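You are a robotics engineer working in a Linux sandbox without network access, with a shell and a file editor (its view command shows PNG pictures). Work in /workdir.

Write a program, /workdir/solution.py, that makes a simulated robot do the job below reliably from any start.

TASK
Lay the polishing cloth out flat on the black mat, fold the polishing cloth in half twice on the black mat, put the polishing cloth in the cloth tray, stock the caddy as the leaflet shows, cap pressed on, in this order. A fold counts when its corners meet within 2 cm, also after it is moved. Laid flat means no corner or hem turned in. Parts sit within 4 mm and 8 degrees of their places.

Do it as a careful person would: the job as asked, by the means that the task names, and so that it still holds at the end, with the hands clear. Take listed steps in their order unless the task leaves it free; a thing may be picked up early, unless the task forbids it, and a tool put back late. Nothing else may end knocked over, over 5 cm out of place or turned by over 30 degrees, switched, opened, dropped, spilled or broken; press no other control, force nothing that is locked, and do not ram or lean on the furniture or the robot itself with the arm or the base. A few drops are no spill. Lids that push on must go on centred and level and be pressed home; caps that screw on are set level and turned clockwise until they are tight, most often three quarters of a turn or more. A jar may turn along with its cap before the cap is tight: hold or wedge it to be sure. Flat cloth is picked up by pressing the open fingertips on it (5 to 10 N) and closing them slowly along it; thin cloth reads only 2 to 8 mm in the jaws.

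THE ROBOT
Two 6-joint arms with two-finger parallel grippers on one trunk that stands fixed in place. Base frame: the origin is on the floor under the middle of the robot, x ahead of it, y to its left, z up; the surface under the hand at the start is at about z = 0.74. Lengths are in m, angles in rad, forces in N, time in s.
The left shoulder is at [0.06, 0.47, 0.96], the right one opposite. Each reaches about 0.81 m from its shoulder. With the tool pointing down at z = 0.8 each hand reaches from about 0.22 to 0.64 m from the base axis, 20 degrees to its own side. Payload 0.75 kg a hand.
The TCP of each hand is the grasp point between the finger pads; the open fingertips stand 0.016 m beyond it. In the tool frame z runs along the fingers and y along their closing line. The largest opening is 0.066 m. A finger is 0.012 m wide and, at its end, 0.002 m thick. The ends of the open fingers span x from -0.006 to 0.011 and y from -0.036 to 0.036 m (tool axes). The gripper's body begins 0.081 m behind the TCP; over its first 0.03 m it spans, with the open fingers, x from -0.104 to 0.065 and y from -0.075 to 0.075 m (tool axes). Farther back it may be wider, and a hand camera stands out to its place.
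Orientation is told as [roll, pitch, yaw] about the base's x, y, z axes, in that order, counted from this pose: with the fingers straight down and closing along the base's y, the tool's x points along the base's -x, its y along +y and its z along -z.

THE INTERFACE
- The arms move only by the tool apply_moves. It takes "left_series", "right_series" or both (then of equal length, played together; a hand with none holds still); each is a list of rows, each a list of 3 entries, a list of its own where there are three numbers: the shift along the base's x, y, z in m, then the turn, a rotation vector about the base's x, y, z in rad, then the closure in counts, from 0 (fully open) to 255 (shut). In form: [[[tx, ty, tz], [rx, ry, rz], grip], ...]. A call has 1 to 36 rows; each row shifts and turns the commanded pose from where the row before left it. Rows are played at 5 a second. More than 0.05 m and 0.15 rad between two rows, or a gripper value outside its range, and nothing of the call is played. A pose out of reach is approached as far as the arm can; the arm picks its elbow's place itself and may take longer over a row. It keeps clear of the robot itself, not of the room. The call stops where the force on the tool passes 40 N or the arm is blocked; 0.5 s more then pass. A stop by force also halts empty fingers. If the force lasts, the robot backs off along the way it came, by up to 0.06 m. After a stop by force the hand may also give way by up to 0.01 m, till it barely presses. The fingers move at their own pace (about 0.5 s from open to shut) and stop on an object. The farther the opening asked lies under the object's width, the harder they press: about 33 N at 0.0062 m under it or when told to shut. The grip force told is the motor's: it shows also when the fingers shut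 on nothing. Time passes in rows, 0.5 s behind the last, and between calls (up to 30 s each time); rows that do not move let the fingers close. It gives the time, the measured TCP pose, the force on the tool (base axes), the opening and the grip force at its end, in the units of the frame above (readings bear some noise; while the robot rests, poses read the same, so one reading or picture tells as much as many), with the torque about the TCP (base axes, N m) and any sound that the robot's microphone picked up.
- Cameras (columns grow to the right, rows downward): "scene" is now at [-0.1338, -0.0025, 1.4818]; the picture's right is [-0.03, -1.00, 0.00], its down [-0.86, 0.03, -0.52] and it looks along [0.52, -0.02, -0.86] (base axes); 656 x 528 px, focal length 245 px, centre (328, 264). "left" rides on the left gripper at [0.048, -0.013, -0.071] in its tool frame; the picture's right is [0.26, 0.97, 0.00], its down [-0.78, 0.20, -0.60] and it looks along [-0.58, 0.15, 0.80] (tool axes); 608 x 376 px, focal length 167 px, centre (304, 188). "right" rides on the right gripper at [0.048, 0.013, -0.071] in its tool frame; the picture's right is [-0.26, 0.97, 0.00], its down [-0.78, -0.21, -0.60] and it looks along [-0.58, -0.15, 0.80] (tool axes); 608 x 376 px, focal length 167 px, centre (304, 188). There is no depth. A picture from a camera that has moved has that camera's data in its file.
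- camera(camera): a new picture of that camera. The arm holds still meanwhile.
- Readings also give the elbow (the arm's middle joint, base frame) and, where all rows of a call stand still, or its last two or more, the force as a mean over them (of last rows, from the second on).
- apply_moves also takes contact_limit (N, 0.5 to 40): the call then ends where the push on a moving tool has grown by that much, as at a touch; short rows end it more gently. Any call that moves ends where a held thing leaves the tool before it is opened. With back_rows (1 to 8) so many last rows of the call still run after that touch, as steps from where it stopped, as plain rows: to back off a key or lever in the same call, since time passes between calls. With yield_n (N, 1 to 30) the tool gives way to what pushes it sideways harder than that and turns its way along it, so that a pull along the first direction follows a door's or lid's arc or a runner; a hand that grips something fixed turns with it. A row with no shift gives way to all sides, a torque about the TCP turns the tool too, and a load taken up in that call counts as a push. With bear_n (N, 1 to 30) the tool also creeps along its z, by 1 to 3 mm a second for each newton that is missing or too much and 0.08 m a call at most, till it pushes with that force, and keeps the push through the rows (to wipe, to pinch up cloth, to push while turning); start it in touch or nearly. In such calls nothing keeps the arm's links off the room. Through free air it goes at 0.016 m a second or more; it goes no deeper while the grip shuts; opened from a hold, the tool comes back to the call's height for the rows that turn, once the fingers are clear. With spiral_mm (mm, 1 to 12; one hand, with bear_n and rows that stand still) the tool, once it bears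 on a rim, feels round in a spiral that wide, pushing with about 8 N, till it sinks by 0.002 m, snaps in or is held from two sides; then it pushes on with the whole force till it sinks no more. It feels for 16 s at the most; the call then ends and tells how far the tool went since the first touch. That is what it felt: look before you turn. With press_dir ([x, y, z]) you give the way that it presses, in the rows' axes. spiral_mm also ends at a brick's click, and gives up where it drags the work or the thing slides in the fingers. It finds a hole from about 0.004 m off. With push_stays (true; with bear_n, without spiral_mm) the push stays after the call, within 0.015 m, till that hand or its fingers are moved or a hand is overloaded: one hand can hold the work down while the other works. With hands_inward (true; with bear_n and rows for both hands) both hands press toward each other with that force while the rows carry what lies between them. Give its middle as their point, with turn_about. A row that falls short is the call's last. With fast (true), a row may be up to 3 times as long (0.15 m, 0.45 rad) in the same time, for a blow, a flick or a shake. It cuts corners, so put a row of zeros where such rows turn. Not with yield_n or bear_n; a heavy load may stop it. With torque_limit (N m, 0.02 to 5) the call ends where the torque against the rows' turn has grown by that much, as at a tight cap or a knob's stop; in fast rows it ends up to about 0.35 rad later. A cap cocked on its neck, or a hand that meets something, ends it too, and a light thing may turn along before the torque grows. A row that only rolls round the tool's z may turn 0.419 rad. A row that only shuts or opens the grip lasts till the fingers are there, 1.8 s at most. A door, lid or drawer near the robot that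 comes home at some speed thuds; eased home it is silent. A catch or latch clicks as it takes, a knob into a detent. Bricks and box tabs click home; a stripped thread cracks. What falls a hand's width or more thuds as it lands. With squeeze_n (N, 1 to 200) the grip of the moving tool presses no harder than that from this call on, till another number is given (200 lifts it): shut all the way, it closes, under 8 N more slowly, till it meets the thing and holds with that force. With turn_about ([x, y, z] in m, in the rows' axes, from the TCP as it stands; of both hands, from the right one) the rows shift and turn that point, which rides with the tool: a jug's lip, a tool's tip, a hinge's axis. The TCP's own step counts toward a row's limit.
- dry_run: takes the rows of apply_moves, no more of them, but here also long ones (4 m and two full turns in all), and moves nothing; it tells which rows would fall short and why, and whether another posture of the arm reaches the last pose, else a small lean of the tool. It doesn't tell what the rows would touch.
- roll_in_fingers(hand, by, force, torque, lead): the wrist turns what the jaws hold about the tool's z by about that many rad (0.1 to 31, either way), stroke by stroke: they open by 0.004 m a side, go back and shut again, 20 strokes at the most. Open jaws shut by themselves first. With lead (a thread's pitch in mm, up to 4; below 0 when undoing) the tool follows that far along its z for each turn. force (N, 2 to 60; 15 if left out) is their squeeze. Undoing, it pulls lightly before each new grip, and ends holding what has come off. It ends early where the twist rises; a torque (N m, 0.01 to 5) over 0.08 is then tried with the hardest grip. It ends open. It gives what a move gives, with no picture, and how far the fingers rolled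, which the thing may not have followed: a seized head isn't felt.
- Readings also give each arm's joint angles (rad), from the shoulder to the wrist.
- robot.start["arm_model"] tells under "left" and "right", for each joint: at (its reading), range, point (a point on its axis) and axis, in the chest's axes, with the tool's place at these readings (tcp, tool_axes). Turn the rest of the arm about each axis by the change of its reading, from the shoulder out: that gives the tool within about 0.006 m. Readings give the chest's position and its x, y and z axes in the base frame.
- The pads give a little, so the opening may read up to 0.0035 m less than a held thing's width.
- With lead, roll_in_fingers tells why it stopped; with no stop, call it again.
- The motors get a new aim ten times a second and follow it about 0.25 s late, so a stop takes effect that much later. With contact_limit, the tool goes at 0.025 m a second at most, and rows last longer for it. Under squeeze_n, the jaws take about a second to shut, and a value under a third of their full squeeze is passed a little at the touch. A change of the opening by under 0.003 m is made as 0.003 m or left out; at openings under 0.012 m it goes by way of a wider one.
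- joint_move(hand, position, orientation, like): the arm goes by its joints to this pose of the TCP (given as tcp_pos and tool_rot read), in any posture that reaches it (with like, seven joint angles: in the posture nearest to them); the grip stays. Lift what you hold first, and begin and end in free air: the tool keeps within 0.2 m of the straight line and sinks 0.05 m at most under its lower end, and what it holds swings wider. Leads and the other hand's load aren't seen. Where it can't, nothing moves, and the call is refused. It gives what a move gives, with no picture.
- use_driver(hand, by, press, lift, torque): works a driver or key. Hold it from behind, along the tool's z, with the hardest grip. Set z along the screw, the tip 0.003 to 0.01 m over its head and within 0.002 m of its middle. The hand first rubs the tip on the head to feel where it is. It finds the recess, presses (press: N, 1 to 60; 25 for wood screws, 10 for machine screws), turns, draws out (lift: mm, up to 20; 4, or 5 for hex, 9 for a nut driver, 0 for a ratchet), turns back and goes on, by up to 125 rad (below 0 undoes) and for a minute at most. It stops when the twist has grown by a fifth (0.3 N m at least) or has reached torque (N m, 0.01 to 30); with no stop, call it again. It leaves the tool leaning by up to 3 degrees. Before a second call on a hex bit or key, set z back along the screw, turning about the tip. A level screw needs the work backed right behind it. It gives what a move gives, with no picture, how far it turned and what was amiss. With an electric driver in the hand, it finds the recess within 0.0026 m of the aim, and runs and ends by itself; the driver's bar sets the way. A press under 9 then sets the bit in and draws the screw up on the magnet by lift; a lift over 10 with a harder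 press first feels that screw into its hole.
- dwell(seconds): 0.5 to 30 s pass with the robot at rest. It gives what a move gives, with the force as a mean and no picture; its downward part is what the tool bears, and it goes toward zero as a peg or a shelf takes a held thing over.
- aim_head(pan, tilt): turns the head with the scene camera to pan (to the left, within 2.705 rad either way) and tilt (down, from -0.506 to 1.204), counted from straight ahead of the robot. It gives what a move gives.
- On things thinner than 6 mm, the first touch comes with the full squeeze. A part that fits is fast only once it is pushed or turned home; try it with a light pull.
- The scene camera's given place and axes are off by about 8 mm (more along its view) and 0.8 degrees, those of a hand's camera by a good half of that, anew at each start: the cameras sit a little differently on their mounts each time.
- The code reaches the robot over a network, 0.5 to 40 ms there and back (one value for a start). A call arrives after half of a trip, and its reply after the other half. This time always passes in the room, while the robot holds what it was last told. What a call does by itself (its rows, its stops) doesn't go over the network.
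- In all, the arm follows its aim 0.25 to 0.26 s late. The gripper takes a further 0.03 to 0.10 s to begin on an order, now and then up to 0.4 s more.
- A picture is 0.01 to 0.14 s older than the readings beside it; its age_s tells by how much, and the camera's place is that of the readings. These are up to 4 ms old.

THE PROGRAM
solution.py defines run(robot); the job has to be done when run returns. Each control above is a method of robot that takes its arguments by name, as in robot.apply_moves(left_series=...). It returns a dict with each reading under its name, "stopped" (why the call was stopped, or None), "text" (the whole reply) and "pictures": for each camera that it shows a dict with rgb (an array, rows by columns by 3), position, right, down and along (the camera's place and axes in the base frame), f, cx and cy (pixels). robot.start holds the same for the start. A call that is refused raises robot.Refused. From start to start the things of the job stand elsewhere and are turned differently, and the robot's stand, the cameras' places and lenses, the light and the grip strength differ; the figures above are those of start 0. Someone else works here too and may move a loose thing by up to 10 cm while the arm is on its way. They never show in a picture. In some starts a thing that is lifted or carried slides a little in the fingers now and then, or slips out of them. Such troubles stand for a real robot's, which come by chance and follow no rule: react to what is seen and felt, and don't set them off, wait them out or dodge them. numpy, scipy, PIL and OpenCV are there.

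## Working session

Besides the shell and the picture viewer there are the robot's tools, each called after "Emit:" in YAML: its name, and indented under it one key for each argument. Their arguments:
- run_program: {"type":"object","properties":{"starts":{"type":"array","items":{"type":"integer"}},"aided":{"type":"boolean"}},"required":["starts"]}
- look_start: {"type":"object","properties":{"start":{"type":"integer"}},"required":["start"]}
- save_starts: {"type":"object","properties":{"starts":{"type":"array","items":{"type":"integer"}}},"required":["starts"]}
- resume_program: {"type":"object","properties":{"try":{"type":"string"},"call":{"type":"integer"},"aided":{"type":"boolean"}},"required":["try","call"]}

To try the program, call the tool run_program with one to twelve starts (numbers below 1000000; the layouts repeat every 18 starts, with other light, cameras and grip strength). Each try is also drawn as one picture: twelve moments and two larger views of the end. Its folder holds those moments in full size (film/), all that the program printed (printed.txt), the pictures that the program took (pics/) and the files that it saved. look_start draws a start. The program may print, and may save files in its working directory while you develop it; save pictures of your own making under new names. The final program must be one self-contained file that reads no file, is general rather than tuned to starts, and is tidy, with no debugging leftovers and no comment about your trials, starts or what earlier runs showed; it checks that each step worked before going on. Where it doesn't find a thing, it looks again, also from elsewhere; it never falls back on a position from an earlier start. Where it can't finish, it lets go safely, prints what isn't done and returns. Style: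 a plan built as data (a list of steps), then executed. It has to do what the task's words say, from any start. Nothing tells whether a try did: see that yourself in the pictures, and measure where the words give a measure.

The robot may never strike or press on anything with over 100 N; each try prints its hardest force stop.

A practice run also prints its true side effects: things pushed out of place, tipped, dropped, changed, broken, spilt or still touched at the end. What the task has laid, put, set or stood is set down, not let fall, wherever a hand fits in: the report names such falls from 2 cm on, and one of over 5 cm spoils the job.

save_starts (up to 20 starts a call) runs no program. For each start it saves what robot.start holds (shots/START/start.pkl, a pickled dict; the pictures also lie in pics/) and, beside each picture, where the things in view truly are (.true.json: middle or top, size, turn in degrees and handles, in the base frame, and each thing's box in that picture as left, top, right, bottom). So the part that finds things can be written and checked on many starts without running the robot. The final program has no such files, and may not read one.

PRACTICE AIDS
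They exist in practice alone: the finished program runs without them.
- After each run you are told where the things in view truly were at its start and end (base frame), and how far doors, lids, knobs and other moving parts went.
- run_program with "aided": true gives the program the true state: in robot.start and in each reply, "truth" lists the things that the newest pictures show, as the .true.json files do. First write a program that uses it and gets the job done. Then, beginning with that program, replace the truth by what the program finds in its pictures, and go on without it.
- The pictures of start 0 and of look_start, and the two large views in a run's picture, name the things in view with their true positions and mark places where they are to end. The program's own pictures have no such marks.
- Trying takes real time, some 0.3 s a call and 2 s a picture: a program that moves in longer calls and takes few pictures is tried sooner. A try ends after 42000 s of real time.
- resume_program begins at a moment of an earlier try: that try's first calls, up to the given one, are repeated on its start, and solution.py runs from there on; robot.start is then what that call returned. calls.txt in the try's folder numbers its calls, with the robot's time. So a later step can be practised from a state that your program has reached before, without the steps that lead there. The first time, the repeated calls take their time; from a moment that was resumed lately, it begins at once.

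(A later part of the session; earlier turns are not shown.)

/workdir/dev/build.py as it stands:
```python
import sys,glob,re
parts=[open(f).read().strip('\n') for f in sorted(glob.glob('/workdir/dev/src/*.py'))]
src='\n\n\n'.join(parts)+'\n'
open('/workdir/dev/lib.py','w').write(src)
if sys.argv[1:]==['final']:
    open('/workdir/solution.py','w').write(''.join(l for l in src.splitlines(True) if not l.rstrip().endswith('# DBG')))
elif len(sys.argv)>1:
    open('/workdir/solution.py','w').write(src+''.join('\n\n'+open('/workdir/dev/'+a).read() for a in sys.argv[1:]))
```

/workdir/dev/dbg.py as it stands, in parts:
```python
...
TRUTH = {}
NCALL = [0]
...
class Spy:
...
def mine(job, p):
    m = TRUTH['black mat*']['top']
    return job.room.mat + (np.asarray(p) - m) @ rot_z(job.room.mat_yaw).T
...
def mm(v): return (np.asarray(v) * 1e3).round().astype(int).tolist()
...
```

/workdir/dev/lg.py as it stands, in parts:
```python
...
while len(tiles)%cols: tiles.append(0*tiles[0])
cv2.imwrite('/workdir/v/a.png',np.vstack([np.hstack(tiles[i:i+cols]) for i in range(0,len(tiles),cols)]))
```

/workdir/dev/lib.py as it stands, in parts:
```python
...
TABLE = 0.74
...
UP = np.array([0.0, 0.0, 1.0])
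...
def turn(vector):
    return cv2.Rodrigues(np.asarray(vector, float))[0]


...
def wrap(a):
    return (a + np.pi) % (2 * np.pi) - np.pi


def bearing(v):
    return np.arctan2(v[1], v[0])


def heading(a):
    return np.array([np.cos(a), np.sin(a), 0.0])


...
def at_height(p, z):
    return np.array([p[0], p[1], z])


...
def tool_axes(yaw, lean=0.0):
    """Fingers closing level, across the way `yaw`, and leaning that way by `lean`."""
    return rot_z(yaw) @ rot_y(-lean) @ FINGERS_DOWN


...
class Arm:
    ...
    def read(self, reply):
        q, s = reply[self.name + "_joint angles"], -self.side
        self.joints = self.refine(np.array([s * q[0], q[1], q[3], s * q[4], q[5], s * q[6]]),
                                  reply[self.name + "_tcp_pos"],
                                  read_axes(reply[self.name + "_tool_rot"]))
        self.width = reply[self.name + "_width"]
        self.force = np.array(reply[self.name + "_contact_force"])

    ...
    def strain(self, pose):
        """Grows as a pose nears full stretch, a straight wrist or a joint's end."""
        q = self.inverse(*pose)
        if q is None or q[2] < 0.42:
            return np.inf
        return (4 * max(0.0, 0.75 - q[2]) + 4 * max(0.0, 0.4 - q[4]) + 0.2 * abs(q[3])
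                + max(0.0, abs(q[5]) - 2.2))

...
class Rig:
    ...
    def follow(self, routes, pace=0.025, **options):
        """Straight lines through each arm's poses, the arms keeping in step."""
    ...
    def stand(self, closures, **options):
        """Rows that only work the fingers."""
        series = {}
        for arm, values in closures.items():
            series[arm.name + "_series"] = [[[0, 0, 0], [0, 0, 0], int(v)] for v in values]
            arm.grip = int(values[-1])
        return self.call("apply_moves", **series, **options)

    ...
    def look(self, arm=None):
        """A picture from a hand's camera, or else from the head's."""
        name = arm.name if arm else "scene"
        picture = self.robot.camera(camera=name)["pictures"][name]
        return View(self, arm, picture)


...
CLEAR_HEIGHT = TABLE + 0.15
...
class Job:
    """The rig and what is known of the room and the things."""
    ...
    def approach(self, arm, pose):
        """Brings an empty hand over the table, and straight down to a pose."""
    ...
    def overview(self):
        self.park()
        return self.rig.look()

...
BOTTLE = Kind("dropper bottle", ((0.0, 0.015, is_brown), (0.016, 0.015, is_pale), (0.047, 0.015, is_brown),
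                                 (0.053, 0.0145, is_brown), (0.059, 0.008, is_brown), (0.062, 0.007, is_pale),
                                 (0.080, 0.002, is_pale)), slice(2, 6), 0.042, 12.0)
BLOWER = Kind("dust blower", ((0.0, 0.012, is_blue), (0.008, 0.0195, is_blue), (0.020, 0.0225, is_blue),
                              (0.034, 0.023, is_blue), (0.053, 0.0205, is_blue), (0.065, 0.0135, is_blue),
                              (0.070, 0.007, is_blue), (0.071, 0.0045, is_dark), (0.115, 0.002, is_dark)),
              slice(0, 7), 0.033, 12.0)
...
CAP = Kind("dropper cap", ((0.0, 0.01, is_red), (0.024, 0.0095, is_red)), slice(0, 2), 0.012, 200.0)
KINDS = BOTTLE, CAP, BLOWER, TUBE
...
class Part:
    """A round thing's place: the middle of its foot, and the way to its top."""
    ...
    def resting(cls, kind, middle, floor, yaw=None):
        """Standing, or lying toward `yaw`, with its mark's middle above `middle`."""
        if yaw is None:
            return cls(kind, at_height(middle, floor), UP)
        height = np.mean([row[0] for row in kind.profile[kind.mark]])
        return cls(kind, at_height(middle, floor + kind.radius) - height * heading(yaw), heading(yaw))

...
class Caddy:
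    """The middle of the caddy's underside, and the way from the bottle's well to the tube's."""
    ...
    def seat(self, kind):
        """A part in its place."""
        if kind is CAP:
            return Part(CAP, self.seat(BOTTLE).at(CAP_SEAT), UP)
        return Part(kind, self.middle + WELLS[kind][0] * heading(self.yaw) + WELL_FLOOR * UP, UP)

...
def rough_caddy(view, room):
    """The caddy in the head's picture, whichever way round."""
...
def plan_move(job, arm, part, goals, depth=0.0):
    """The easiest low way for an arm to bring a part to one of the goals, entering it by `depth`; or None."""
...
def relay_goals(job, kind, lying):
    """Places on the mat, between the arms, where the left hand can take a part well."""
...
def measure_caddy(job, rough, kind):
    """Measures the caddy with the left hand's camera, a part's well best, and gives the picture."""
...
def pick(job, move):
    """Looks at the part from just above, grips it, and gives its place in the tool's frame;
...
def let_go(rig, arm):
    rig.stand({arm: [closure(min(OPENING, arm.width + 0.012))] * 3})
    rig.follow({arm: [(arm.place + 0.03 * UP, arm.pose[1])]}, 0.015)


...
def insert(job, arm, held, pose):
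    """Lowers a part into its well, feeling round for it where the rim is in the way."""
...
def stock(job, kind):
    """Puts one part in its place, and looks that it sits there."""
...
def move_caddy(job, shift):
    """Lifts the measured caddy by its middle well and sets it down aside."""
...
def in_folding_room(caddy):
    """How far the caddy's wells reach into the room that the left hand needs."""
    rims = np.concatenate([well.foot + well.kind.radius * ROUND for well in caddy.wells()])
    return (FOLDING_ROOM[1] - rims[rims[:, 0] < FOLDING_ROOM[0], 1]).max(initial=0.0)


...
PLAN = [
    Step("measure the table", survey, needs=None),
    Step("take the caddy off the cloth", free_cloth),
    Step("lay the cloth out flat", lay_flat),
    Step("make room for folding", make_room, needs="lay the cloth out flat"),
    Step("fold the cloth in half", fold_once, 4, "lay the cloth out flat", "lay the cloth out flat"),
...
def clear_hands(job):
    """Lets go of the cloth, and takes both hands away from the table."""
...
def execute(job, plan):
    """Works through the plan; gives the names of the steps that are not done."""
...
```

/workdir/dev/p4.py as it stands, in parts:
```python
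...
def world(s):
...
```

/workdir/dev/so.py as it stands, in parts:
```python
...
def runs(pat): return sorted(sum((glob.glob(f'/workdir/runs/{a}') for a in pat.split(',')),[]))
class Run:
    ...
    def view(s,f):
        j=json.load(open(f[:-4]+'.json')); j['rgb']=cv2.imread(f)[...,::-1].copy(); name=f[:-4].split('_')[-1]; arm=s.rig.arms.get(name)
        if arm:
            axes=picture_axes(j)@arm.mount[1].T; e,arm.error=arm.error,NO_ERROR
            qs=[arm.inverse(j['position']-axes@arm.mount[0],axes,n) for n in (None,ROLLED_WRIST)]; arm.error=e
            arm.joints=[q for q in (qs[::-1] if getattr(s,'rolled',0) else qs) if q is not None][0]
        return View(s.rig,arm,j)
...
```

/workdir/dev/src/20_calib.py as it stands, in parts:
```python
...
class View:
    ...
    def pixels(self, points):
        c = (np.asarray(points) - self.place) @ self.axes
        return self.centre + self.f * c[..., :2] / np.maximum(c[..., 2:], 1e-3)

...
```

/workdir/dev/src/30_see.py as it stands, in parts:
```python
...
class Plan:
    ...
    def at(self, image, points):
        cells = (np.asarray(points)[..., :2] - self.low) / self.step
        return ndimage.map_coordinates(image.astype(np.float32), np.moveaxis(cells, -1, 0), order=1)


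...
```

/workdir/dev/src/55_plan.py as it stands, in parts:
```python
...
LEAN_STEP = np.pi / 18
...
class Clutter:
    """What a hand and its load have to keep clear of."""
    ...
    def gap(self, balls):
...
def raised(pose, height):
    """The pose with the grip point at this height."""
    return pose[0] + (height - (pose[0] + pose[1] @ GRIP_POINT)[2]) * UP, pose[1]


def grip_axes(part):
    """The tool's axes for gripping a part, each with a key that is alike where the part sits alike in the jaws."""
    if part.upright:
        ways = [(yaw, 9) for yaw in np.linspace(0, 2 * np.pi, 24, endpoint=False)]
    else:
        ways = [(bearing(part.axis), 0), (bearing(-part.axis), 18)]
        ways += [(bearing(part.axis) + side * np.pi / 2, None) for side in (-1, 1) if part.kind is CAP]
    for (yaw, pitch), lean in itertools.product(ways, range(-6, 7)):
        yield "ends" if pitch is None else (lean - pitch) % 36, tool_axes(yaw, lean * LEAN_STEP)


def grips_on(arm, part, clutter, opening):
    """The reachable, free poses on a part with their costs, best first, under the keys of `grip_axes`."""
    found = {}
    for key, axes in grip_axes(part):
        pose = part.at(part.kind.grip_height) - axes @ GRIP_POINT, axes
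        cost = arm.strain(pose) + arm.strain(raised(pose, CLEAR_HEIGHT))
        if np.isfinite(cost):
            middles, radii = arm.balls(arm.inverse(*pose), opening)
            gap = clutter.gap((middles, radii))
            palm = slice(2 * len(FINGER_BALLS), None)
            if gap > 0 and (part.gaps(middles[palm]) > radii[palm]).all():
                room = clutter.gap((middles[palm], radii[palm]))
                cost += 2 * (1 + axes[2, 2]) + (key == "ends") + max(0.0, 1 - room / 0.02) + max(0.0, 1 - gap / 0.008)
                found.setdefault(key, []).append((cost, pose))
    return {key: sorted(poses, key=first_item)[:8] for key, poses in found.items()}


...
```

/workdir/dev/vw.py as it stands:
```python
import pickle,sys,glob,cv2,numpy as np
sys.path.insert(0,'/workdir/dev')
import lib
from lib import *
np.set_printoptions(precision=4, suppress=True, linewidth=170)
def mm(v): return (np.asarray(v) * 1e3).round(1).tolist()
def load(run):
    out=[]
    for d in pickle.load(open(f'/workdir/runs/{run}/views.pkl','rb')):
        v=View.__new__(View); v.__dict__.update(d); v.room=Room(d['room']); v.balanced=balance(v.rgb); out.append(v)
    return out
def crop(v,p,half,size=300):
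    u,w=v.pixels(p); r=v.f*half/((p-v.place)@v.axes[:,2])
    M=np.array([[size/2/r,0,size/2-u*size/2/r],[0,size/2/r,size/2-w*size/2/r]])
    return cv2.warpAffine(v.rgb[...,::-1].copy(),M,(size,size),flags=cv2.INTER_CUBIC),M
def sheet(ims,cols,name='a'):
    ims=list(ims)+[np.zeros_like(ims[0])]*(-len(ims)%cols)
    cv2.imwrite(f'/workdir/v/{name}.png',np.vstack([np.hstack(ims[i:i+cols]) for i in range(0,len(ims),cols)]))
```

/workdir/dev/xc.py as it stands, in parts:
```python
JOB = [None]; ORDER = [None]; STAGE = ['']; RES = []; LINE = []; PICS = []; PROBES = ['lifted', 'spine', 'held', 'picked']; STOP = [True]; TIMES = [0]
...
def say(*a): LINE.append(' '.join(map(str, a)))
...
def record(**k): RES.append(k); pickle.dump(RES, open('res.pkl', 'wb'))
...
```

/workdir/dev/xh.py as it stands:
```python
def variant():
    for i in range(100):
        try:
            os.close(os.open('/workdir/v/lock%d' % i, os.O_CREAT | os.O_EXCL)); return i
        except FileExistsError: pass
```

```bash
cd /workdir; python3 dev/build.py; cat > dev/p10.py <<'E'
import sys; sys.path.insert(0,'/workdir/dev')
from p4 import *
for s in range(18):
    job=world(s); job.parts[BOTTLE]=job.caddy.seat(BOTTLE); cap=job.parts[CAP]; mid=cap.at(CAP.height/2); o=''; t0=time.time()
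    for d in np.arange(0,180,15):
        job.parts[CAP]=Part.resting(CAP,mid,TABLE,bearing(cap.axis)+np.radians(d))
        o+='.x'[plan_move(job,job.rig.right,job.parts[CAP],relay_goals(job,CAP,True)) is None]
    print(s,o,mid[:2].round(3),'%.0fs'%(time.time()-t0),flush=True)
E
timeout 560 python3 dev/p10.py
```

```text
0 ............ [ 0.367 -0.574] 2s
1 ............ [ 0.569 -0.357] 1s
2 ............ [ 0.636 -0.372] 1s
3 ............ [ 0.55 -0.29] 1s
4 ............ [ 0.608 -0.346] 1s
5 ............ [ 0.612 -0.306] 1s
6 ............ [ 0.647 -0.464] 1s
7 ............ [ 0.652 -0.345] 1s
8 ............ [ 0.556 -0.346] 1s
9 ............ [ 0.582 -0.547] 1s
10 ............ [ 0.685 -0.323] 1s
11 ............ [ 0.632 -0.402] 1s
12 ............ [ 0.686 -0.524] 1s
13 ............ [ 0.684 -0.435] 1s
14 ............ [ 0.529 -0.528] 1s
15 ............ [ 0.553 -0.335] 1s
16 ............ [ 0.672 -0.5  ] 2s
17 ..xx....xx.. [ 0.749 -0.347] 2s
```

```bash
cd /workdir; python3 - <<'E'
p='/workdir/dev/src/55_plan.py'; s=open(p).read()
a=s.index("def grip_axes("); b=s.index("def grips_on(")
s=s[:a]+'''def grip_axes(part):
    """The tool's axes for gripping a part, each with a key that is alike where the part sits alike in the jaws,
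    and with a cost where the jaws have to turn it or hold it by its ends."""
    if part.upright:
        ways = [(yaw, 9, 0.0) for yaw in np.linspace(0, 2 * np.pi, 24, endpoint=False)]
    else:
        ways = [(bearing(part.axis) + pitch * LEAN_STEP + skew, pitch, 10 * abs(skew))
                for pitch in (0, 18) for skew in (-0.5, -0.25, 0.0, 0.25, 0.5)]
        ways += [(bearing(part.axis) + side * np.pi / 2, None, 1.0) for side in (-1, 1) if part.kind is CAP]
    for (yaw, pitch, cost), lean in itertools.product(ways, range(-6, 7)):
        yield "ends" if pitch is None else (lean - pitch) % 36, tool_axes(yaw, lean * LEAN_STEP), cost


'''+s[b:]
s=s.replace("for key, axes in grip_axes(part):","for key, axes, cost in grip_axes(part):").replace("        cost = arm.strain(pose) + arm.strain(raised(pose, CLEAR_HEIGHT))","        cost += arm.strain(pose) + arm.strain(raised(pose, CLEAR_HEIGHT))").replace(' + (key == "ends") + ',' + ')
open(p,'w').write(s)
E
python3 dev/build.py; cat > dev/p11.py <<'E'
import sys; sys.path.insert(0,'/workdir/dev')
from p4 import *
rng=np.random.default_rng(1); n=bad=0
for s in range(18):
  job=world(s); base=dict(job.parts); o=''
  for i,k in enumerate(KINDS):
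    for t in range(6):
        job.parts=dict(base); job.parts.update({d:job.caddy.seat(d) for d in KINDS[:i]})
        mid=base[k].at(0.012)+(t>0)*rng.uniform(.04,.1)*heading(rng.uniform(0,6.3))
        p=Part.resting(k,mid,TABLE,rng.uniform(0,6.3) if k is CAP else None)
        if Clutter(job,k).gap((at_height(mid,TABLE+.025)[None],np.array([k.radius])))<0.0 or mid[1]<-.6 or np.hypot(*mid[:2])>.86: continue
        job.parts[k]=p; n+=1
        if not any(plan_move(job,a,p,relay_goals(job,k,k is CAP)) for a in (job.rig.right,job.rig.left)):
            bad+=1; job.parts={k:p}; o+=' %s%s%s'%(k.name[-4:],mid[:2].round(3),'alone-ok' if plan_move(job,job.rig.right,p,relay_goals(job,k,k is CAP)) else '')
  print(s,o,flush=True)
print(n,bad)
E
sed -i 's/range(18)/[17]/' dev/p10.py; python3 dev/p10.py; timeout 560 python3 dev/p11.py
```

```text
17 ............ [ 0.749 -0.347] 4s
0   cap[ 0.412 -0.524]
1 
2 
3 
4 
5 
6 
7 
8 
9 
10 
11   cap[ 0.713 -0.444]alone-ok
12 
13 
14 
15 
16   cap[ 0.691 -0.421]alone-ok
17 
253 3
```

```bash
cd /workdir; for d in runs/08[5-8]_* runs/103_* runs/129_*; do s=${d##*start}; echo "${d#runs/} L$((s%18)) $(grep -o 'END.*tube[^|]*' $d/printed.txt | cut -c1-120) $(grep -c SPIRAL $d/printed.txt)"; done | grep END; grep -l "def probe_held" dev/*.py; sed -n 1,40p dev/x39.py
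```

```text
087_start180 L0 END ttle [0, 1, 7] t1  cap [0, 2, 11] t1 ower [0, 1, 9] t1 tube [0, 3, 9] t1 0
087_start186 L6 END ttle [0, -1, 7] t0  cap [0, -1, 11] t0 ower [-2, 0, 7] t0 tube [-2, -1, 7] t0 0
088_start193 L13 END ttle [0, -1, 0] t0  cap [0, -1, 0] t0 ower [0, -1, 0] t0 tube [-1, 1, 0] t0 0
088_start194 L14 END ttle [0, 0, 2] t1  cap [0, 1, 2] t1 ower [0, 1, 1] t1 tube [1, 1, 1] t1 1
088_start195 L15 END ttle [0, -1, 0] t0  cap [0, -1, 0] t0 ower [-1, 1, 2] t4 tube [-1, -1, 0] t0 1
088_start196 L16 END ttle [0, 0, 0] t0  cap [0, 0, 0] t0 ower [-1, 0, 0] t0 tube [-1, 0, 0] t0 0
088_start197 L17 END ttle [0, 0, 2] t1  cap [0, 1, 2] t1 ower [-1, 1, 2] t1 tube [0, 0, 1] t1 1
088_start198 L0 END ttle [0, 1, 0] t1  cap [0, 2, 0] t1 ower [-1, 2, 2] t1 tube [-1, 2, 2] t1 0
088_start200 L2 END ttle [0, 1, 0] t1  cap [0, 2, 0] t1 ower [1, 2, 2] t1 tube [0, 1, 3] t1 1
088_start204 L6 END ttle [-1, 0, 0] t0  cap [-1, 0, 0] t0 ower [0, 0, 0] t0 tube [-1, -1, 0] t0 0
088_start206 L8 END ttle [-1, 0, 0] t0  cap [-1, 0, 0] t0 ower [-1, -1, 0] t0 tube [0, 0, 0] t0 1
088_start207 L9 END ttle [-1, 0, 0] t0  cap [-1, 0, 0] t0 ower [1, 1, 0] t0 tube [0, 1, 0] t0 1
088_start209 L11 END ttle [-1, 0, 0] t0  cap [-1, 0, 0] t0 ower [-1, 1, 0] t0 tube [1, 0, 0] t0 0
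103_start342 L0 END ttle[0, 1, 0]  cap[0, 1, 0] ower[1, -1, 0] tube[0, 0, 0]  0
103_start343 L1 END ttle[0, 1, 0]  cap[0, 1, 0] ower[1, 0, 0] tube[0, 0, 0]  0
103_start344 L2 END ttle[59, -685, -12]  cap[25, -739, -76] t90 ower[14, -885, -12] tube[-176, -841, -12] | ['put the caddy back', 'put  0
103_start345 L3 END ttle[0, 1, 0]  cap[0, 1, 0] ower[1, 2, 0] tube[0, 2, 0]  0
103_start346 L4 END ttle[0, 0, 0]  cap[0, 0, 0] ower[1, -1, 0] tube[0, -2, 0]  0
103_start347 L5 END ttle[1, 0, 0]  cap[1, 0, 0] ower[0, 1, 0] tube[0, 0, 0]  1
103_start349 L7 END ttle[1, 1, 0]  cap[1, 1, 0] ower[1, 0, 0] tube[1, 0, 0]  0
103_start350 L8 END ttle[1, 0, 0]  cap[1, 0, 0] ower[-2, -1, 0] tube[-1, 1, 0]  1
103_start352 L10 END ttle[0, 0, 0]  cap[0, 0, 0] ower[-2, 1, 2] t5 tube[0, -1, 0]  1
103_start353 L11 END ttle[1, 0, 0]  cap[1, 0, 0] ower[-2, -1, 2] t6 tube[1, 1, 0]  0
103_start356 L14 END ttle[1, 0, 0]  cap[1, 0, 0] ower[1, -1, 0] tube[-1, -1, 0]  1
103_start359 L17 END ttle[0, -1, 0]  cap[0, -1, 0] ower[1, 0, 0] tube[0, -1, 0]  0
129_start467 L17 END ttle[1, 0, 2]  cap[175, -500, -76] t90 ower[-1, 1, 2] tube[1, 0, 1]  1
129_start468 L0 END ttle[0, -1, 0]  cap[0, -1, 0] ower[-2, 0, 0] tube[-1, 1, 0]  0
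129_start470 L2 END ttle[0, 0, 0]  cap[0, 0, 0] ower[0, 0, 0] tube[0, 1, 0]  0
129_start471 L3 END ttle[1, 1, 0]  cap[1, 1, 0] ower[0, 0, 0] tube[-1, 1, 0]  0
129_start472 L4 END ttle[-1, 0, 0]  cap[-1, 0, 0] ower[-1, -1, 0] tube[-1, -1, 0]  0
129_start473 L5 END ttle[1, -1, 0]  cap[1, -1, 0] ower[0, 0, 0] tube[-1, -1, 0]  0
129_start485 L17 END ttle[-2, -1, 0]  cap[-2, -1, 0] ower[0, 0, 0] tube[0, -1, 0]  1
129_start486 L0 END ttle[0, 1, 0]  cap[0, 1, 0] ower[0, 1, 0] tube[0, 1, 0]  1
129_start488 L2 END ttle[1, 1, 0]  cap[1, 1, 0] ower[1, 1, 2] tube[0, 1, 3]  0
129_start491 L5 END ttle[1, -1, 0]  cap[1, -1, 0] ower[1, 4, 2] t9 tube[-2, -1, 0]  1
dev/xc.py
dev/yc.py
X, Y = np.eye(3)[:2]
def turn2(job, back, grow):
    cloth = Cloth(job.overview(), job.room, MAT_TOP + 0.004)
    start, goal = at_height(cloth.centre, MAT_TOP), job.room.mat + [-0.02, 0.03, 0.0]
    spokes = np.array([0.02, 0.12, 0.0]), np.array([0.03, -0.11, 0.0])
    total = np.pi / 2 - cloth.yaw
    S = [(s, s * (total + 0.03 + back)) for s in np.linspace(0, 1, 10)] + ([(1, total + 0.03 + back / 2), (1, total + 0.0)] if back else [])
    routes = stroke_routes({arm: [start + s * (goal - start) + rot_z(cloth.yaw + a) @ spoke * (1 + grow * s) for s, a in S]
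                            for arm, spoke in zip(job.rig.arms.values(), spokes)}, total)
    if not routes: raise Failed("the halved cloth is out of reach")
    stroke(job.rig, routes)
def stretch(job, cloth, inset=.035, pull=.008):
    rig = job.rig; c = cloth.corners; along = unit(at_height(c[3] - c[0], 0))
    far, near = at_height(c[3] - .03 * along - inset * cloth.leftward, MAT_TOP), at_height(c[0] + .03 * along - inset * cloth.leftward, MAT_TOP)
    routes = stroke_routes({rig.left: np.linspace(far, far + pull * along, 3), rig.right: np.linspace(near, near - pull * along, 3)})
    if not routes: raise Failed('stretch out of reach')
    stroke(rig, routes)
def shape(cloth):
    nl, nr, fr, fl = cloth.corners; rows = at_height(nl - nr + fl - fr, 0); across = unit(rows); along = -np.cross(UP, across)
    mid = at_height(cloth.centre, MAT_TOP + .004); s = [cloth.rim(mid + k * along, -across) @ across for k in (-.125, 0, .125)]
    c = truth()
    return 'spine %+d %+d' % tuple(mm([s[0] - s[1], s[2] - s[1]])) + ' off %d %d len %d %d' % (*mm([(c[3] - c[0]) @ along, (c[2] - c[1]) @ along]), *mm([apart(c[0], c[1]), apart(c[2], c[3])]))
def ridge2(rig, holds, lift):
    arms = [hold.arm for hold in holds]
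    for arm in arms: arm.grip = closure(.043)
    rig.swing({h.arm: (h.pose(0.05)[0] + [0.0, 0.02 * h.arm.side, 0.0], h.pose()[1]) for h in holds})
    low = {hold.arm: hold.pose(0.007) for hold in holds}
    rig.follow({arm: [pose] for arm, pose in low.items()}, 0.018)
    rig.settle(low, 0.0007, 4)
    rig.press(arms, 8.0); z0 = [a.tip[2] for a in arms]
    rig.nudge(dict.fromkeys(arms, 0 * UP), closure(.016), 6); rig.open_to(arms, .016)
    rig.ease(arms)
    if lift: rig.follow({a: [(at_height(a.place, a.place[2] + z + lift - a.tip[2]), a.pose[1])] for a, z in zip(arms, z0)})
    dz = [a.tip[2] - z for a, z in zip(arms, z0)]
    rig.nudge(dict.fromkeys(arms, 0 * UP), 255, 7); rig.open_to(arms, 0); rig.ease(arms)
    return dz
def attempt(job, cloth, insets, lift):
    rig = job.rig; holds = middle_holds(rig, cloth, insets, -.42)
    for h in holds: h.point = h.point + .0025 * cloth.ahead
    c0 = truth(); sh = shape(cloth); dz = ridge2(rig, holds, lift)
```

```bash
cd /workdir; cat > dev/x58.py <<'E'
def state(job, tag):
    job.rig.look(); c = TRUTH['cleaning caddy']; cd = Caddy(at_height(c['centre'], c['foot_top_z'][0]), np.radians(c['yaw'])); t = TRUTH[BLOWER.name]
    d = mm(np.array(t['centre']) - cd.seat(BLOWER).at(BLOWER.height / 2))
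    LINE[-1] += ' %s t%d' % (tag, t['tilt']) + (' %d,%d,%d' % tuple(d)) * (abs(d[0]) + abs(d[1]) < 30)
    record(tag=tag, t=t, d=d, call=NCALL[0], caddy=job.caddy and (job.caddy.middle, job.caddy.yaw))
def probe_held(job, arm, held, tag, *a):
    if held.kind is BLOWER and tag != 'down': state(job, tag[0])
def probe_seat(job, view, seat, seen):
    if seen and seat.kind is BLOWER: state(job, 'S')
real_pose_for = pose_for; SKEW = [np.zeros(3)]
def pose_for(held, goal, axes):
    place, axes = real_pose_for(held, goal, axes); grip = place + axes @ held.at(0.015)
    return grip + turn(SKEW[0]) @ (place - grip), turn(SKEW[0]) @ axes
def main(robot):
    try:
        job = JOB[0] = Job(Spy(robot)); execute(job, PLAN[:2]); rng = np.random.default_rng(variant())
        for k in range(7):
            say(k); SKEW[0] = (k > 1) * 0.13 * heading(rng.uniform(0, 6.3))
            stock(job, BLOWER); job.stocked.clear(); SKEW[0] = np.zeros(3)
            job.parts[BLOWER] = job.caddy.seat(BLOWER)
            if k == 6: break
            m = plan_move(job, job.rig.left, relay_goals(job, BLOWER, False)[0], [job.caddy.seat(BLOWER)], 0.02); arm = m.arm; rig = job.rig
            arm.grip = 0; job.approach(arm, m.route[-1]); rig.follow({arm: [m.place]}, 0.01); rig.stand({arm: [255] * 8}, squeeze_n=12.0)
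            rig.follow({arm: m.route[::-1]}, 0.02); rig.follow({arm: [(m.pick[0] + 0.001 * UP, m.pick[1])]}, 0.008); let_go(rig, arm)
    finally: print(' | '.join(LINE))
E
rm -f v/lock*; python3 dev/build.py dbg.py xh.py xc.py x58.py
```

```text
(no output)
```

Emit:
run_program:
  starts: [491,353,352]
  aided: true

```text
start 491: the program ran to its end; ended at 523 s after 360 calls; force stops 0; side effects: none; picture: runs/146_start491/film.png
truly, at the start (base frame, m): polishing cloth middle [0.409, 0.319, 0.741], its own corners [[0.254, 0.477, 0.741], [0.251, 0.175, 0.741], [0.555, 0.167, 0.742], [0.558, 0.467, 0.741]], 100% lying open; black mat top [0.455, -0.05, 0.742], turned -90.0 degrees; cloth tray top [0.38, -0.397, 0.744], turned -94.0 degrees; cleaning caddy middle [0.594, 0.324, 0.756], turned 98.0 degrees; dropper bottle middle [0.705, -0.269, 0.78], turned 14.0 degrees; dust blower middle [0.714, -0.375, 0.797], turned 174.0 degrees; swab tube middle [0.567, -0.531, 0.78], turned 108.0 degrees; dropper cap middle [0.612, -0.306, 0.75], turned 33.0 degrees; cloth tray middle [0.38, -0.397, 0.752], turned -94.0 degrees
truly, at the end (base frame, m): polishing cloth middle [0.409, 0.319, 0.741], its own corners [[0.254, 0.477, 0.741], [0.251, 0.175, 0.741], [0.555, 0.167, 0.742], [0.558, 0.467, 0.741]], 100% lying open; black mat top [0.455, -0.05, 0.742], turned -90.0 degrees; cloth tray top [0.38, -0.397, 0.744], turned -94.0 degrees; cleaning caddy middle [0.59, 0.324, 0.756], turned 98.0 degrees; dropper bottle middle [0.705, -0.269, 0.78], turned 14.0 degrees; dust blower middle [0.589, 0.329, 0.809], turned -105.0 degrees; swab tube middle [0.567, -0.531, 0.78], turned 108.0 degrees; dropper cap middle [0.612, -0.306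, 0.75], turned 33.0 degrees; cloth tray middle [0.38, -0.397, 0.752], turned -94.0 degrees; leaflet middle [0.857, 0.046, 0.873], turned -85.0 degrees
   [call 348 stopped: stopped in row 10 (left hand): it sank and bears again, or is held from two sides; the commanded pose is now the measured one]
0 a t1 3,1,25 i t0 1,0,1 S t0 1,0,0 | 1 a t0 2,1,25 i t0 1,0,1 S t0 1,0,0 | 2 a t7 -6,-4,24 i t4 -2,-3,1 S t0 1,1,0 | 3 a t8 3,-4,23 i t7 4,-5,2 S t0 0,1,0 | 4 a t8 -2,6,24 i t7 -2,5,2 S t0 1,-1,0 | 5 a t8 -4,0,25 i t8 -4,-1,2 S t5 0,2,2 | 6 a t8 5,-2,20 | SPIRAL [2, 0, -3] i t2 1,0,1 S t0 0,1,0

start 353: the program ran to its end; ended at 505 s after 359 calls; force stops 0; side effects: none; picture: runs/146_start353/film.png
truly, at the start (base frame, m): polishing cloth middle [0.35, 0.292, 0.74], its own corners [[0.216, 0.469, 0.741], [0.188, 0.169, 0.713], [0.475, 0.123, 0.742], [0.516, 0.422, 0.741]], 100% lying open; black mat top [0.455, -0.1, 0.742], turned -90.0 degrees; cloth tray top [0.373, -0.461, 0.744], turned -88.0 degrees; cleaning caddy middle [0.615, 0.242, 0.756], turned -178.0 degrees; dropper bottle middle [0.527, -0.577, 0.78], turned 100.0 degrees; dust blower middle [0.695, -0.478, 0.797], turned -38.0 degrees; swab tube middle [0.597, -0.456, 0.78], turned -54.0 degrees; dropper cap middle [0.632, -0.402, 0.75], turned -170.0 degrees; cloth tray middle [0.373, -0.461, 0.752], turned -88.0 degrees
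truly, at the end (base frame, m): polishing cloth middle [0.35, 0.292, 0.74], its own corners [[0.216, 0.469, 0.741], [0.188, 0.169, 0.713], [0.475, 0.123, 0.742], [0.516, 0.422, 0.741]], 100% lying open; black mat top [0.455, -0.1, 0.742], turned -90.0 degrees; cloth tray top [0.373, -0.461, 0.744], turned -88.0 degrees; cleaning caddy middle [0.605, 0.245, 0.756], turned -178.0 degrees; dropper bottle middle [0.527, -0.577, 0.78], turned 100.0 degrees; dust blower middle [0.601, 0.244, 0.809], turned 9.0 degrees; swab tube middle [0.597, -0.456, 0.78], turned -54.0 degrees; dropper cap middle [0.632, -0.402, 0.75], turned -170.0 degrees; leaflet middle [0.859, 0.031, 0.873], turned -93.0 degrees; cloth tray middle [0.373, -0.461, 0.752], turned -88.0 degrees
   [call 80 stopped: stopped in row 10 (left hand): it sank and bears again, or is held from two sides; the commanded pose is now the measured one]
0 a t0 0,1,21 | SPIRAL [2, 0, -2] i t4 -2,1,1 S t0 1,0,0 | 1 a t0 1,1,21 | SPIRAL [0, 1, -3] i t1 -1,0,1 S t2 -1,0,1 | 2 a t7 3,-6,22 i t7 4,-6,5 S t0 1,0,0 | 3 a t8 0,-6,17 i t7 2,-6,3 S t0 0,0,0 | 4 a t8 -4,-5,23 i t7 -4,-3,2 S t0 1,0,0 | 5 a t7 -3,-4,23 i t7 -3,-5,2 S t0 1,0,0 | 6 a t8 0,3,26 i t7 -5,3,2 S t0 0,-1,0

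start 352: the program ran to its end; ended at 45 s after 46 calls; force stops 0; side effects: none; picture: runs/146_start352/film.png
truly, at the start (base frame, m): polishing cloth middle [0.418, 0.292, 0.743], its own corners [[0.298, 0.476, 0.741], [0.238, 0.181, 0.741], [0.534, 0.117, 0.744], [0.588, 0.389, 0.744]], 100% lying open; black mat top [0.455, -0.05, 0.742], turned -90.0 degrees; cloth tray top [0.408, -0.408, 0.744], turned -95.0 degrees; cleaning caddy middle [0.598, 0.298, 0.756], turned 126.0 degrees; dropper bottle middle [0.617, -0.411, 0.78], turned 164.0 degrees; dust blower middle [0.481, -0.591, 0.797], turned -20.0 degrees; swab tube middle [0.666, -0.576, 0.78], turned 98.0 degrees; dropper cap middle [0.685, -0.323, 0.75], turned 83.0 degrees; cloth tray middle [0.408, -0.408, 0.752], turned -95.0 degrees
truly, at the end (base frame, m): polishing cloth middle [0.418, 0.292, 0.743], its own corners [[0.298, 0.476, 0.741], [0.238, 0.181, 0.741], [0.534, 0.117, 0.744], [0.588, 0.389, 0.744]], 100% lying open; black mat top [0.455, -0.05, 0.742], turned -90.0 degrees; cloth tray top [0.408, -0.408, 0.744], turned -95.0 degrees; cleaning caddy middle [0.598, 0.298, 0.756], turned 126.0 degrees; dropper bottle middle [0.617, -0.411, 0.78], turned 164.0 degrees; dust blower middle [0.481, -0.591, 0.797], turned -20.0 degrees; swab tube middle [0.666, -0.576, 0.78], turned 98.0 degrees; dropper cap middle [0.685, -0.323, 0.75], turned 83.0 degrees; cloth tray middle [0.408, -0.408, 0.752], turned -95.0 degrees
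Looking again for the dust blower: the caddy is not in view.
Looking again for the dust blower: the caddy is not in view.
Looking again for the dust blower: the caddy is not in view.
Looking again for the dust blower: the caddy is not in view.
Looking again for the dust blower: the caddy is not in view.
Looking again for the dust blower: the caddy is not in view.
Looking again for the dust blower: the caddy is not in view.
Looking again for the dust blower: the caddy is not in view.
0
ERR Failed('the dust blower is not in its place') ['main:2507', 'stock:2209']
```

```bash
cd /workdir; cat > dev/nz.py <<'E'
import sys; sys.path.insert(0,'/workdir/dev')
from so import *
tiles=[]
for r in runs(sys.argv[1]):
    R=Run(r)
    for rec in R.res:
        if rec.get('tag')=='S':
            v=R.view(R.at(rec,-1)); seat=Caddy(*rec['caddy']).seat(BLOWER)
            c=v.pixels(seat.at(0.075)).round().astype(int); im=cv2.copyMakeBorder(v.rgb,60,60,60,60,0)[c[1]:c[1]+120,c[0]:c[0]+120,::-1]
            im=cv2.resize(np.ascontiguousarray(im).astype(np.uint8),None,fx=2,fy=2,interpolation=cv2.INTER_CUBIC)
            for h in (.071,.115): cv2.circle(im,tuple(((v.pixels(seat.at(h))-c+60.25)*2).round().astype(int).tolist()),1,(0,255,255),-1)
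            lean=np.degrees(np.linalg.norm(blower_lean(v,seat))) if 'blower_lean' in globals() else -1
            cv2.putText(im,'t%d %.1f'%(rec['t']['tilt'],lean),(3,14),0,.5,(0,0,255),1); tiles.append(im)
while len(tiles)%7: tiles.append(0*tiles[0])
cv2.imwrite('/workdir/v/a.png',np.vstack([np.hstack(tiles[i:i+7]) for i in range(0,len(tiles),7)]))
E
python3 dev/nz.py '146*'; cat dev/src/20_calib.py | sed -n 1,60p
```

```text
# ---------------------------------------------------------------- cameras

TABLE_GREEN = np.array([66.0, 100.0, 64.0], np.float32)


class View:
    """A picture with the true place of its camera."""

    def __init__(self, rig, arm, picture):
        self.rig, self.arm = rig, arm
        self.rgb = np.asarray(picture["rgb"])
        self.balanced = balance(self.rgb)
        self.f, self.centre = picture["f"], np.array([picture["cx"], picture["cy"]]) - 0.5
        self.given = np.asarray(picture["position"], float), picture_axes(picture)
        if arm:
            axes = self.given[1] @ arm.mount[1].T
            self.joints = arm.refine(arm.joints, self.given[0] - axes @ arm.mount[0], axes)
            self.width = arm.width
        self.place, self.axes = self.pose()

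    def pose(self, error=None):
        if self.arm:
            return self.arm.camera_pose(self.joints, error)
        e = self.rig.scene_error if error is None else error
        return self.given[0] + e[:3], turn(e[3:]) @ self.given[1]

    def pixels(self, points):
        c = (np.asarray(points) - self.place) @ self.axes
        return self.centre + self.f * c[..., :2] / np.maximum(c[..., 2:], 1e-3)

    def rays(self, pixels):
        c = (np.asarray(pixels, float) - self.centre) / self.f
        return np.concatenate([c, np.ones_like(c[..., :1])], -1) @ self.axes.T

    def on_level(self, pixels, z):
        d = self.rays(pixels)
        return self.place + d * (z - self.place[2]) / np.minimum(d[..., 2:], -1e-3)

    def colours(self, points):
        pixels = self.pixels(points)
        return np.stack([sample(self.balanced[..., k], pixels) for k in range(3)], -1)

    def shows(self, pixels, margin=2):
        size = np.array(self.rgb.shape[1::-1])
        return ((pixels >= margin) & (pixels < size - 1 - margin)).all(-1)


def sample(image, pixels):
    return ndimage.map_coordinates(image, [pixels[..., 1], pixels[..., 0]], order=1, mode="nearest")


def edge_points(channel, strength, blur=1.0):
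    """Places of steepest rise, finer than a pixel, with the way of the rise."""
    smooth = cv2.GaussianBlur(channel.astype(np.float32), (0, 0), blur)
    slope = np.dstack([cv2.Sobel(smooth, cv2.CV_32F, 1, 0), cv2.Sobel(smooth, cv2.CV_32F, 0, 1)]) / 8
    size = np.linalg.norm(slope, axis=2)
    v, u = np.nonzero(size[4:-4, 4:-4] > strength)
    v, u = v + 4, u + 4
    points, normals, peak = np.c_[u, v].astype(float), slope[v, u] / size[v, u, None], size[v, u]
    before, after = sample(size, points - normals), sample(size, points + normals)
```

View /workdir/v/a.png

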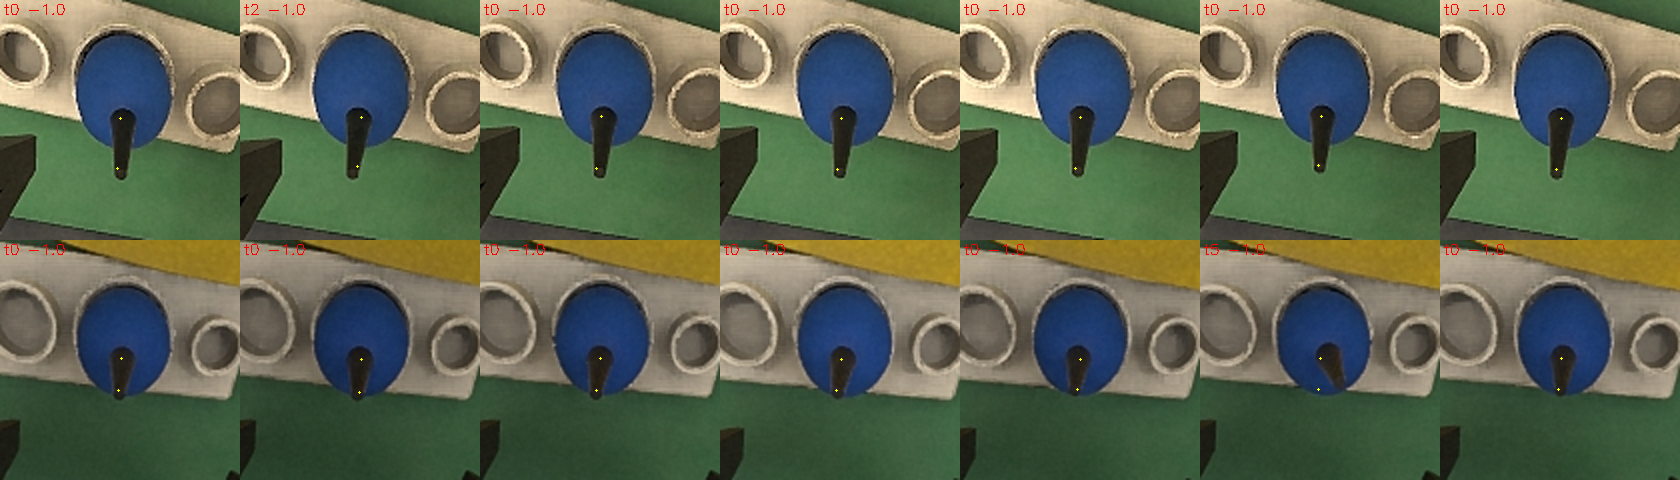

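```bash
cd /workdir; for r in 129_start470 103_start347 103_start344 129_start486 129_start488; do echo == $r; grep -v "^Looking" runs/$r/printed.txt | cut -c1-330; done; python3 - <<'E'
import sys; sys.path.insert(0,'/workdir/dev')
from p4 import *
for s in range(18):
    j=world(s); print(s,j.caddy.middle[:2].round(3),int(np.degrees(j.caddy.yaw)),j.room.mat[1],'room %.0f'%(1e3*in_folding_room(j.caddy)))
E
```

```text
== 129_start470
   [call 320 stopped: stopped in row 7 (left hand): the arm was blocked; the commanded pose is now the measured one]
Could not put the caddy back: a hand struck something.
Could not put the caddy back: a place is out of the left arm's reach.
V0 | r298/292 | r302/295 | r303/297 | r301/295 | flat7 | turn@193 4,6 | t-5/6 | dz-1.6 | s0.0 | f2@272 x 3 6 9 y 6 4 -4 W12 | w3.6 | tray@304 x -5 -3 -2 y 4 9 6 W10 | FAIL@322 | FAIL@342 | END ttle[0, 0, 0]  cap[0, 0, 0] ower[0, 0, 0] tube[0, 1, 0] | ['put the caddy back']
== 103_start347
Could not lay the cloth out flat: the cloth does not lie flat.
Could not lay the cloth out flat: the cloth does not lie flat.
Could not put the caddy back: a place is out of reach.
Could not put the caddy back: a place is out of reach.
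   [call 372 stopped: stopped in row 10 (left hand): it sank and bears again, or is held from two sides; the commanded pose is now the measured one]
V0 | on cloth? 0 12 | on cloth? 1 11 | on cloth? 0 0 | FAIL@191 | FAIL@314 | FAIL@322 | FAIL@329 | SPIRAL [1, 0, -3] | END ttle[1, 0, 0]  cap[1, 0, 0] ower[0, 1, 0] tube[0, 0, 0] | ['lay the cloth out flat', 'make room for folding', 'fold the cloth in half', 'turn the halved cloth', 'fold the cloth in half again', 'put the cloth
== 103_start344
Could not fold the cloth in half: the cloth no longer lies flat.
Could not fold the cloth in half: the fingers did not get the cloth's middle.
Could not put the caddy back: the caddy is not in the fingers.
Could not put the caddy back: the caddy is not in view.
Could not put the dropper bottle in the caddy: the dropper bottle is not in its place.
Could not put the dust blower in the caddy: the dust blower is not in its place.
Could not put the swab tube in the caddy: the swab tube is not in its place.
V0 | on cloth? 0 0 | flat4 | FAIL@102 | flat6 | FAIL@143 | flat9 | turn@223 6,4 | s0.0 | f2@282 x -4 -8 3 y 0 4 -6 W15 | w3.2 | tray@306 x -4 -12 11 y -5 -6 -5 W23 | FAIL@322 | FAIL@338 | FAIL@451 | FAIL@564 | FAIL@677 | END ttle[59, -685, -12]  cap[25, -739, -76] t90 ower[14, -885, -12] tube[-176, -841, -12] | ['put the caddy b
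== 129_start486
Could not make room for folding: the caddy is not in the fingers.
Could not fold the cloth in half: the fingers did not get the cloth's middle.
V0 | r297/298 | r304/301 | flat5 | FAIL@110 | FAIL@157 | r303/296 | r300/298 | r299/299 | flat9 | turn@245 5,5 | t-1/8 | dz-2.1 | s0.0 | f2@326 x 4 3 5 y -2 -2 -8 W11 | w8.4 | tray@356 x 2 7 3 y 2 2 5 W9 | SPIRAL [2, -2, -2] | SPIRAL [1, -1, -2] | END ttle[0, 1, 0]  cap[0, 1, 0] ower[0, 1, 0] tube[0, 1, 0] | []
== 129_start488
Could not fold the cloth in half: the fingers did not get the cloth's middle.
V0 | r292/296 | r298/302 | r306/291 | r299/304 | flat10 | FAIL@196 | r298/285 | r305/286 | r299/296 | r300/295 | flat15 | turn@299 6,3 | t-1/7 | dz-2.7 | s0.0 | f2@383 x 2 2 5 y 2 -6 -11 W13 | w10.2 | tray@410 x 0 10 11 y 0 -2 0 W13 | END ttle[1, 1, 0]  cap[1, 1, 0] ower[1, 1, 2] tube[0, 1, 3] | []
0 [0.516 0.227] -81 -0.05 room 31
1 [0.551 0.267] -114 -0.05 room 0
2 [0.557 0.181] -103 -0.05 room 76
3 [0.555 0.283] -100 -0.05 room 0
4 [0.551 0.295] 95 -0.05 room 0
5 [0.594 0.324] 98 -0.05 room 0
6 [0.591 0.314] 40 -0.05 room 0
7 [0.571 0.316] 100 -0.05 room 0
8 [0.609 0.339] 52 -0.05 room 0
9 [0.578 0.24 ] -138 -0.05 room 0
10 [0.598 0.298] 126 -0.05 room 0
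11 [0.615 0.242] -178 -0.1 room 0
12 [0.593 0.322] -171 -0.1 room 0
13 [0.537 0.284] -101 -0.05 room 0
14 [0.558 0.228] 66 -0.05 room 25
15 [0.597 0.25 ] 102 -0.05 room 0
16 [0.566 0.367] -122 -0.05 room 0
17 [0.559 0.204] 107 -0.05 room 51
```

```bash
cd /workdir; cat > dev/x59.py <<'E'
def probe_caddy(job, view, caddy, score):
    t = TRUTH['cleaning caddy']; say('fit %.2f' % score, mm(caddy.middle - mine(job, t['centre']))[:2], int(np.degrees(wrap(caddy.yaw - np.radians(t['yaw'])))))
real_let_go = let_go
def let_go(rig, arm):
    LINE[-1] += ' w%d f%d' % (arm.width * 1e3, arm.force[2]); rig.look(arm); real_let_go(rig, arm)
def main(robot):
    try:
        job = JOB[0] = Job(Spy(robot)); execute(job, PLAN[:2])
        for k in range(8):
            try:
                measure_caddy(job, rough_caddy(job.overview(), job.room), BLOWER)
                move_caddy(job, np.array([0, 0.08 * (-1) ** k, 0]))
            except Failed as e: say(e, NCALL[0]); clear_hands(job)
    finally: print(' | '.join(LINE))
E
rm -f v/lock*; python3 dev/build.py dbg.py xh.py xc.py x59.py; sed -n 312,345p runs/129_start470/calls.txt | cut -c1-150
```

```text
312 449.2 s apply_moves
313 449.9 s apply_moves
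314 450.6 s apply_moves
315 451.3 s apply_moves
316 452.0 s apply_moves
317 453.1 s apply_moves
318 455.7 s apply_moves
319 458.0 s apply_moves
320 459.7 s apply_moves
321 461.0 s apply_moves
322 462.0 s apply_moves
323 463.1 s apply_moves
324 464.4 s apply_moves
325 467.7 s apply_moves
326 467.7 s camera
327 470.9 s apply_moves
328 471.8 s apply_moves
329 472.8 s dwell
330 472.8 s camera
331 476.4 s apply_moves
332 478.2 s apply_moves
333 478.9 s apply_moves
334 479.7 s apply_moves
335 480.4 s apply_moves
336 481.1 s apply_moves
337 481.8 s apply_moves
338 482.9 s apply_moves
339 485.3 s apply_moves
340 487.6 s apply_moves
341 488.7 s apply_moves
342 489.6 s apply_moves
343 490.7 s apply_moves
344 492.0 s apply_moves
345 495.5 s apply_moves
```

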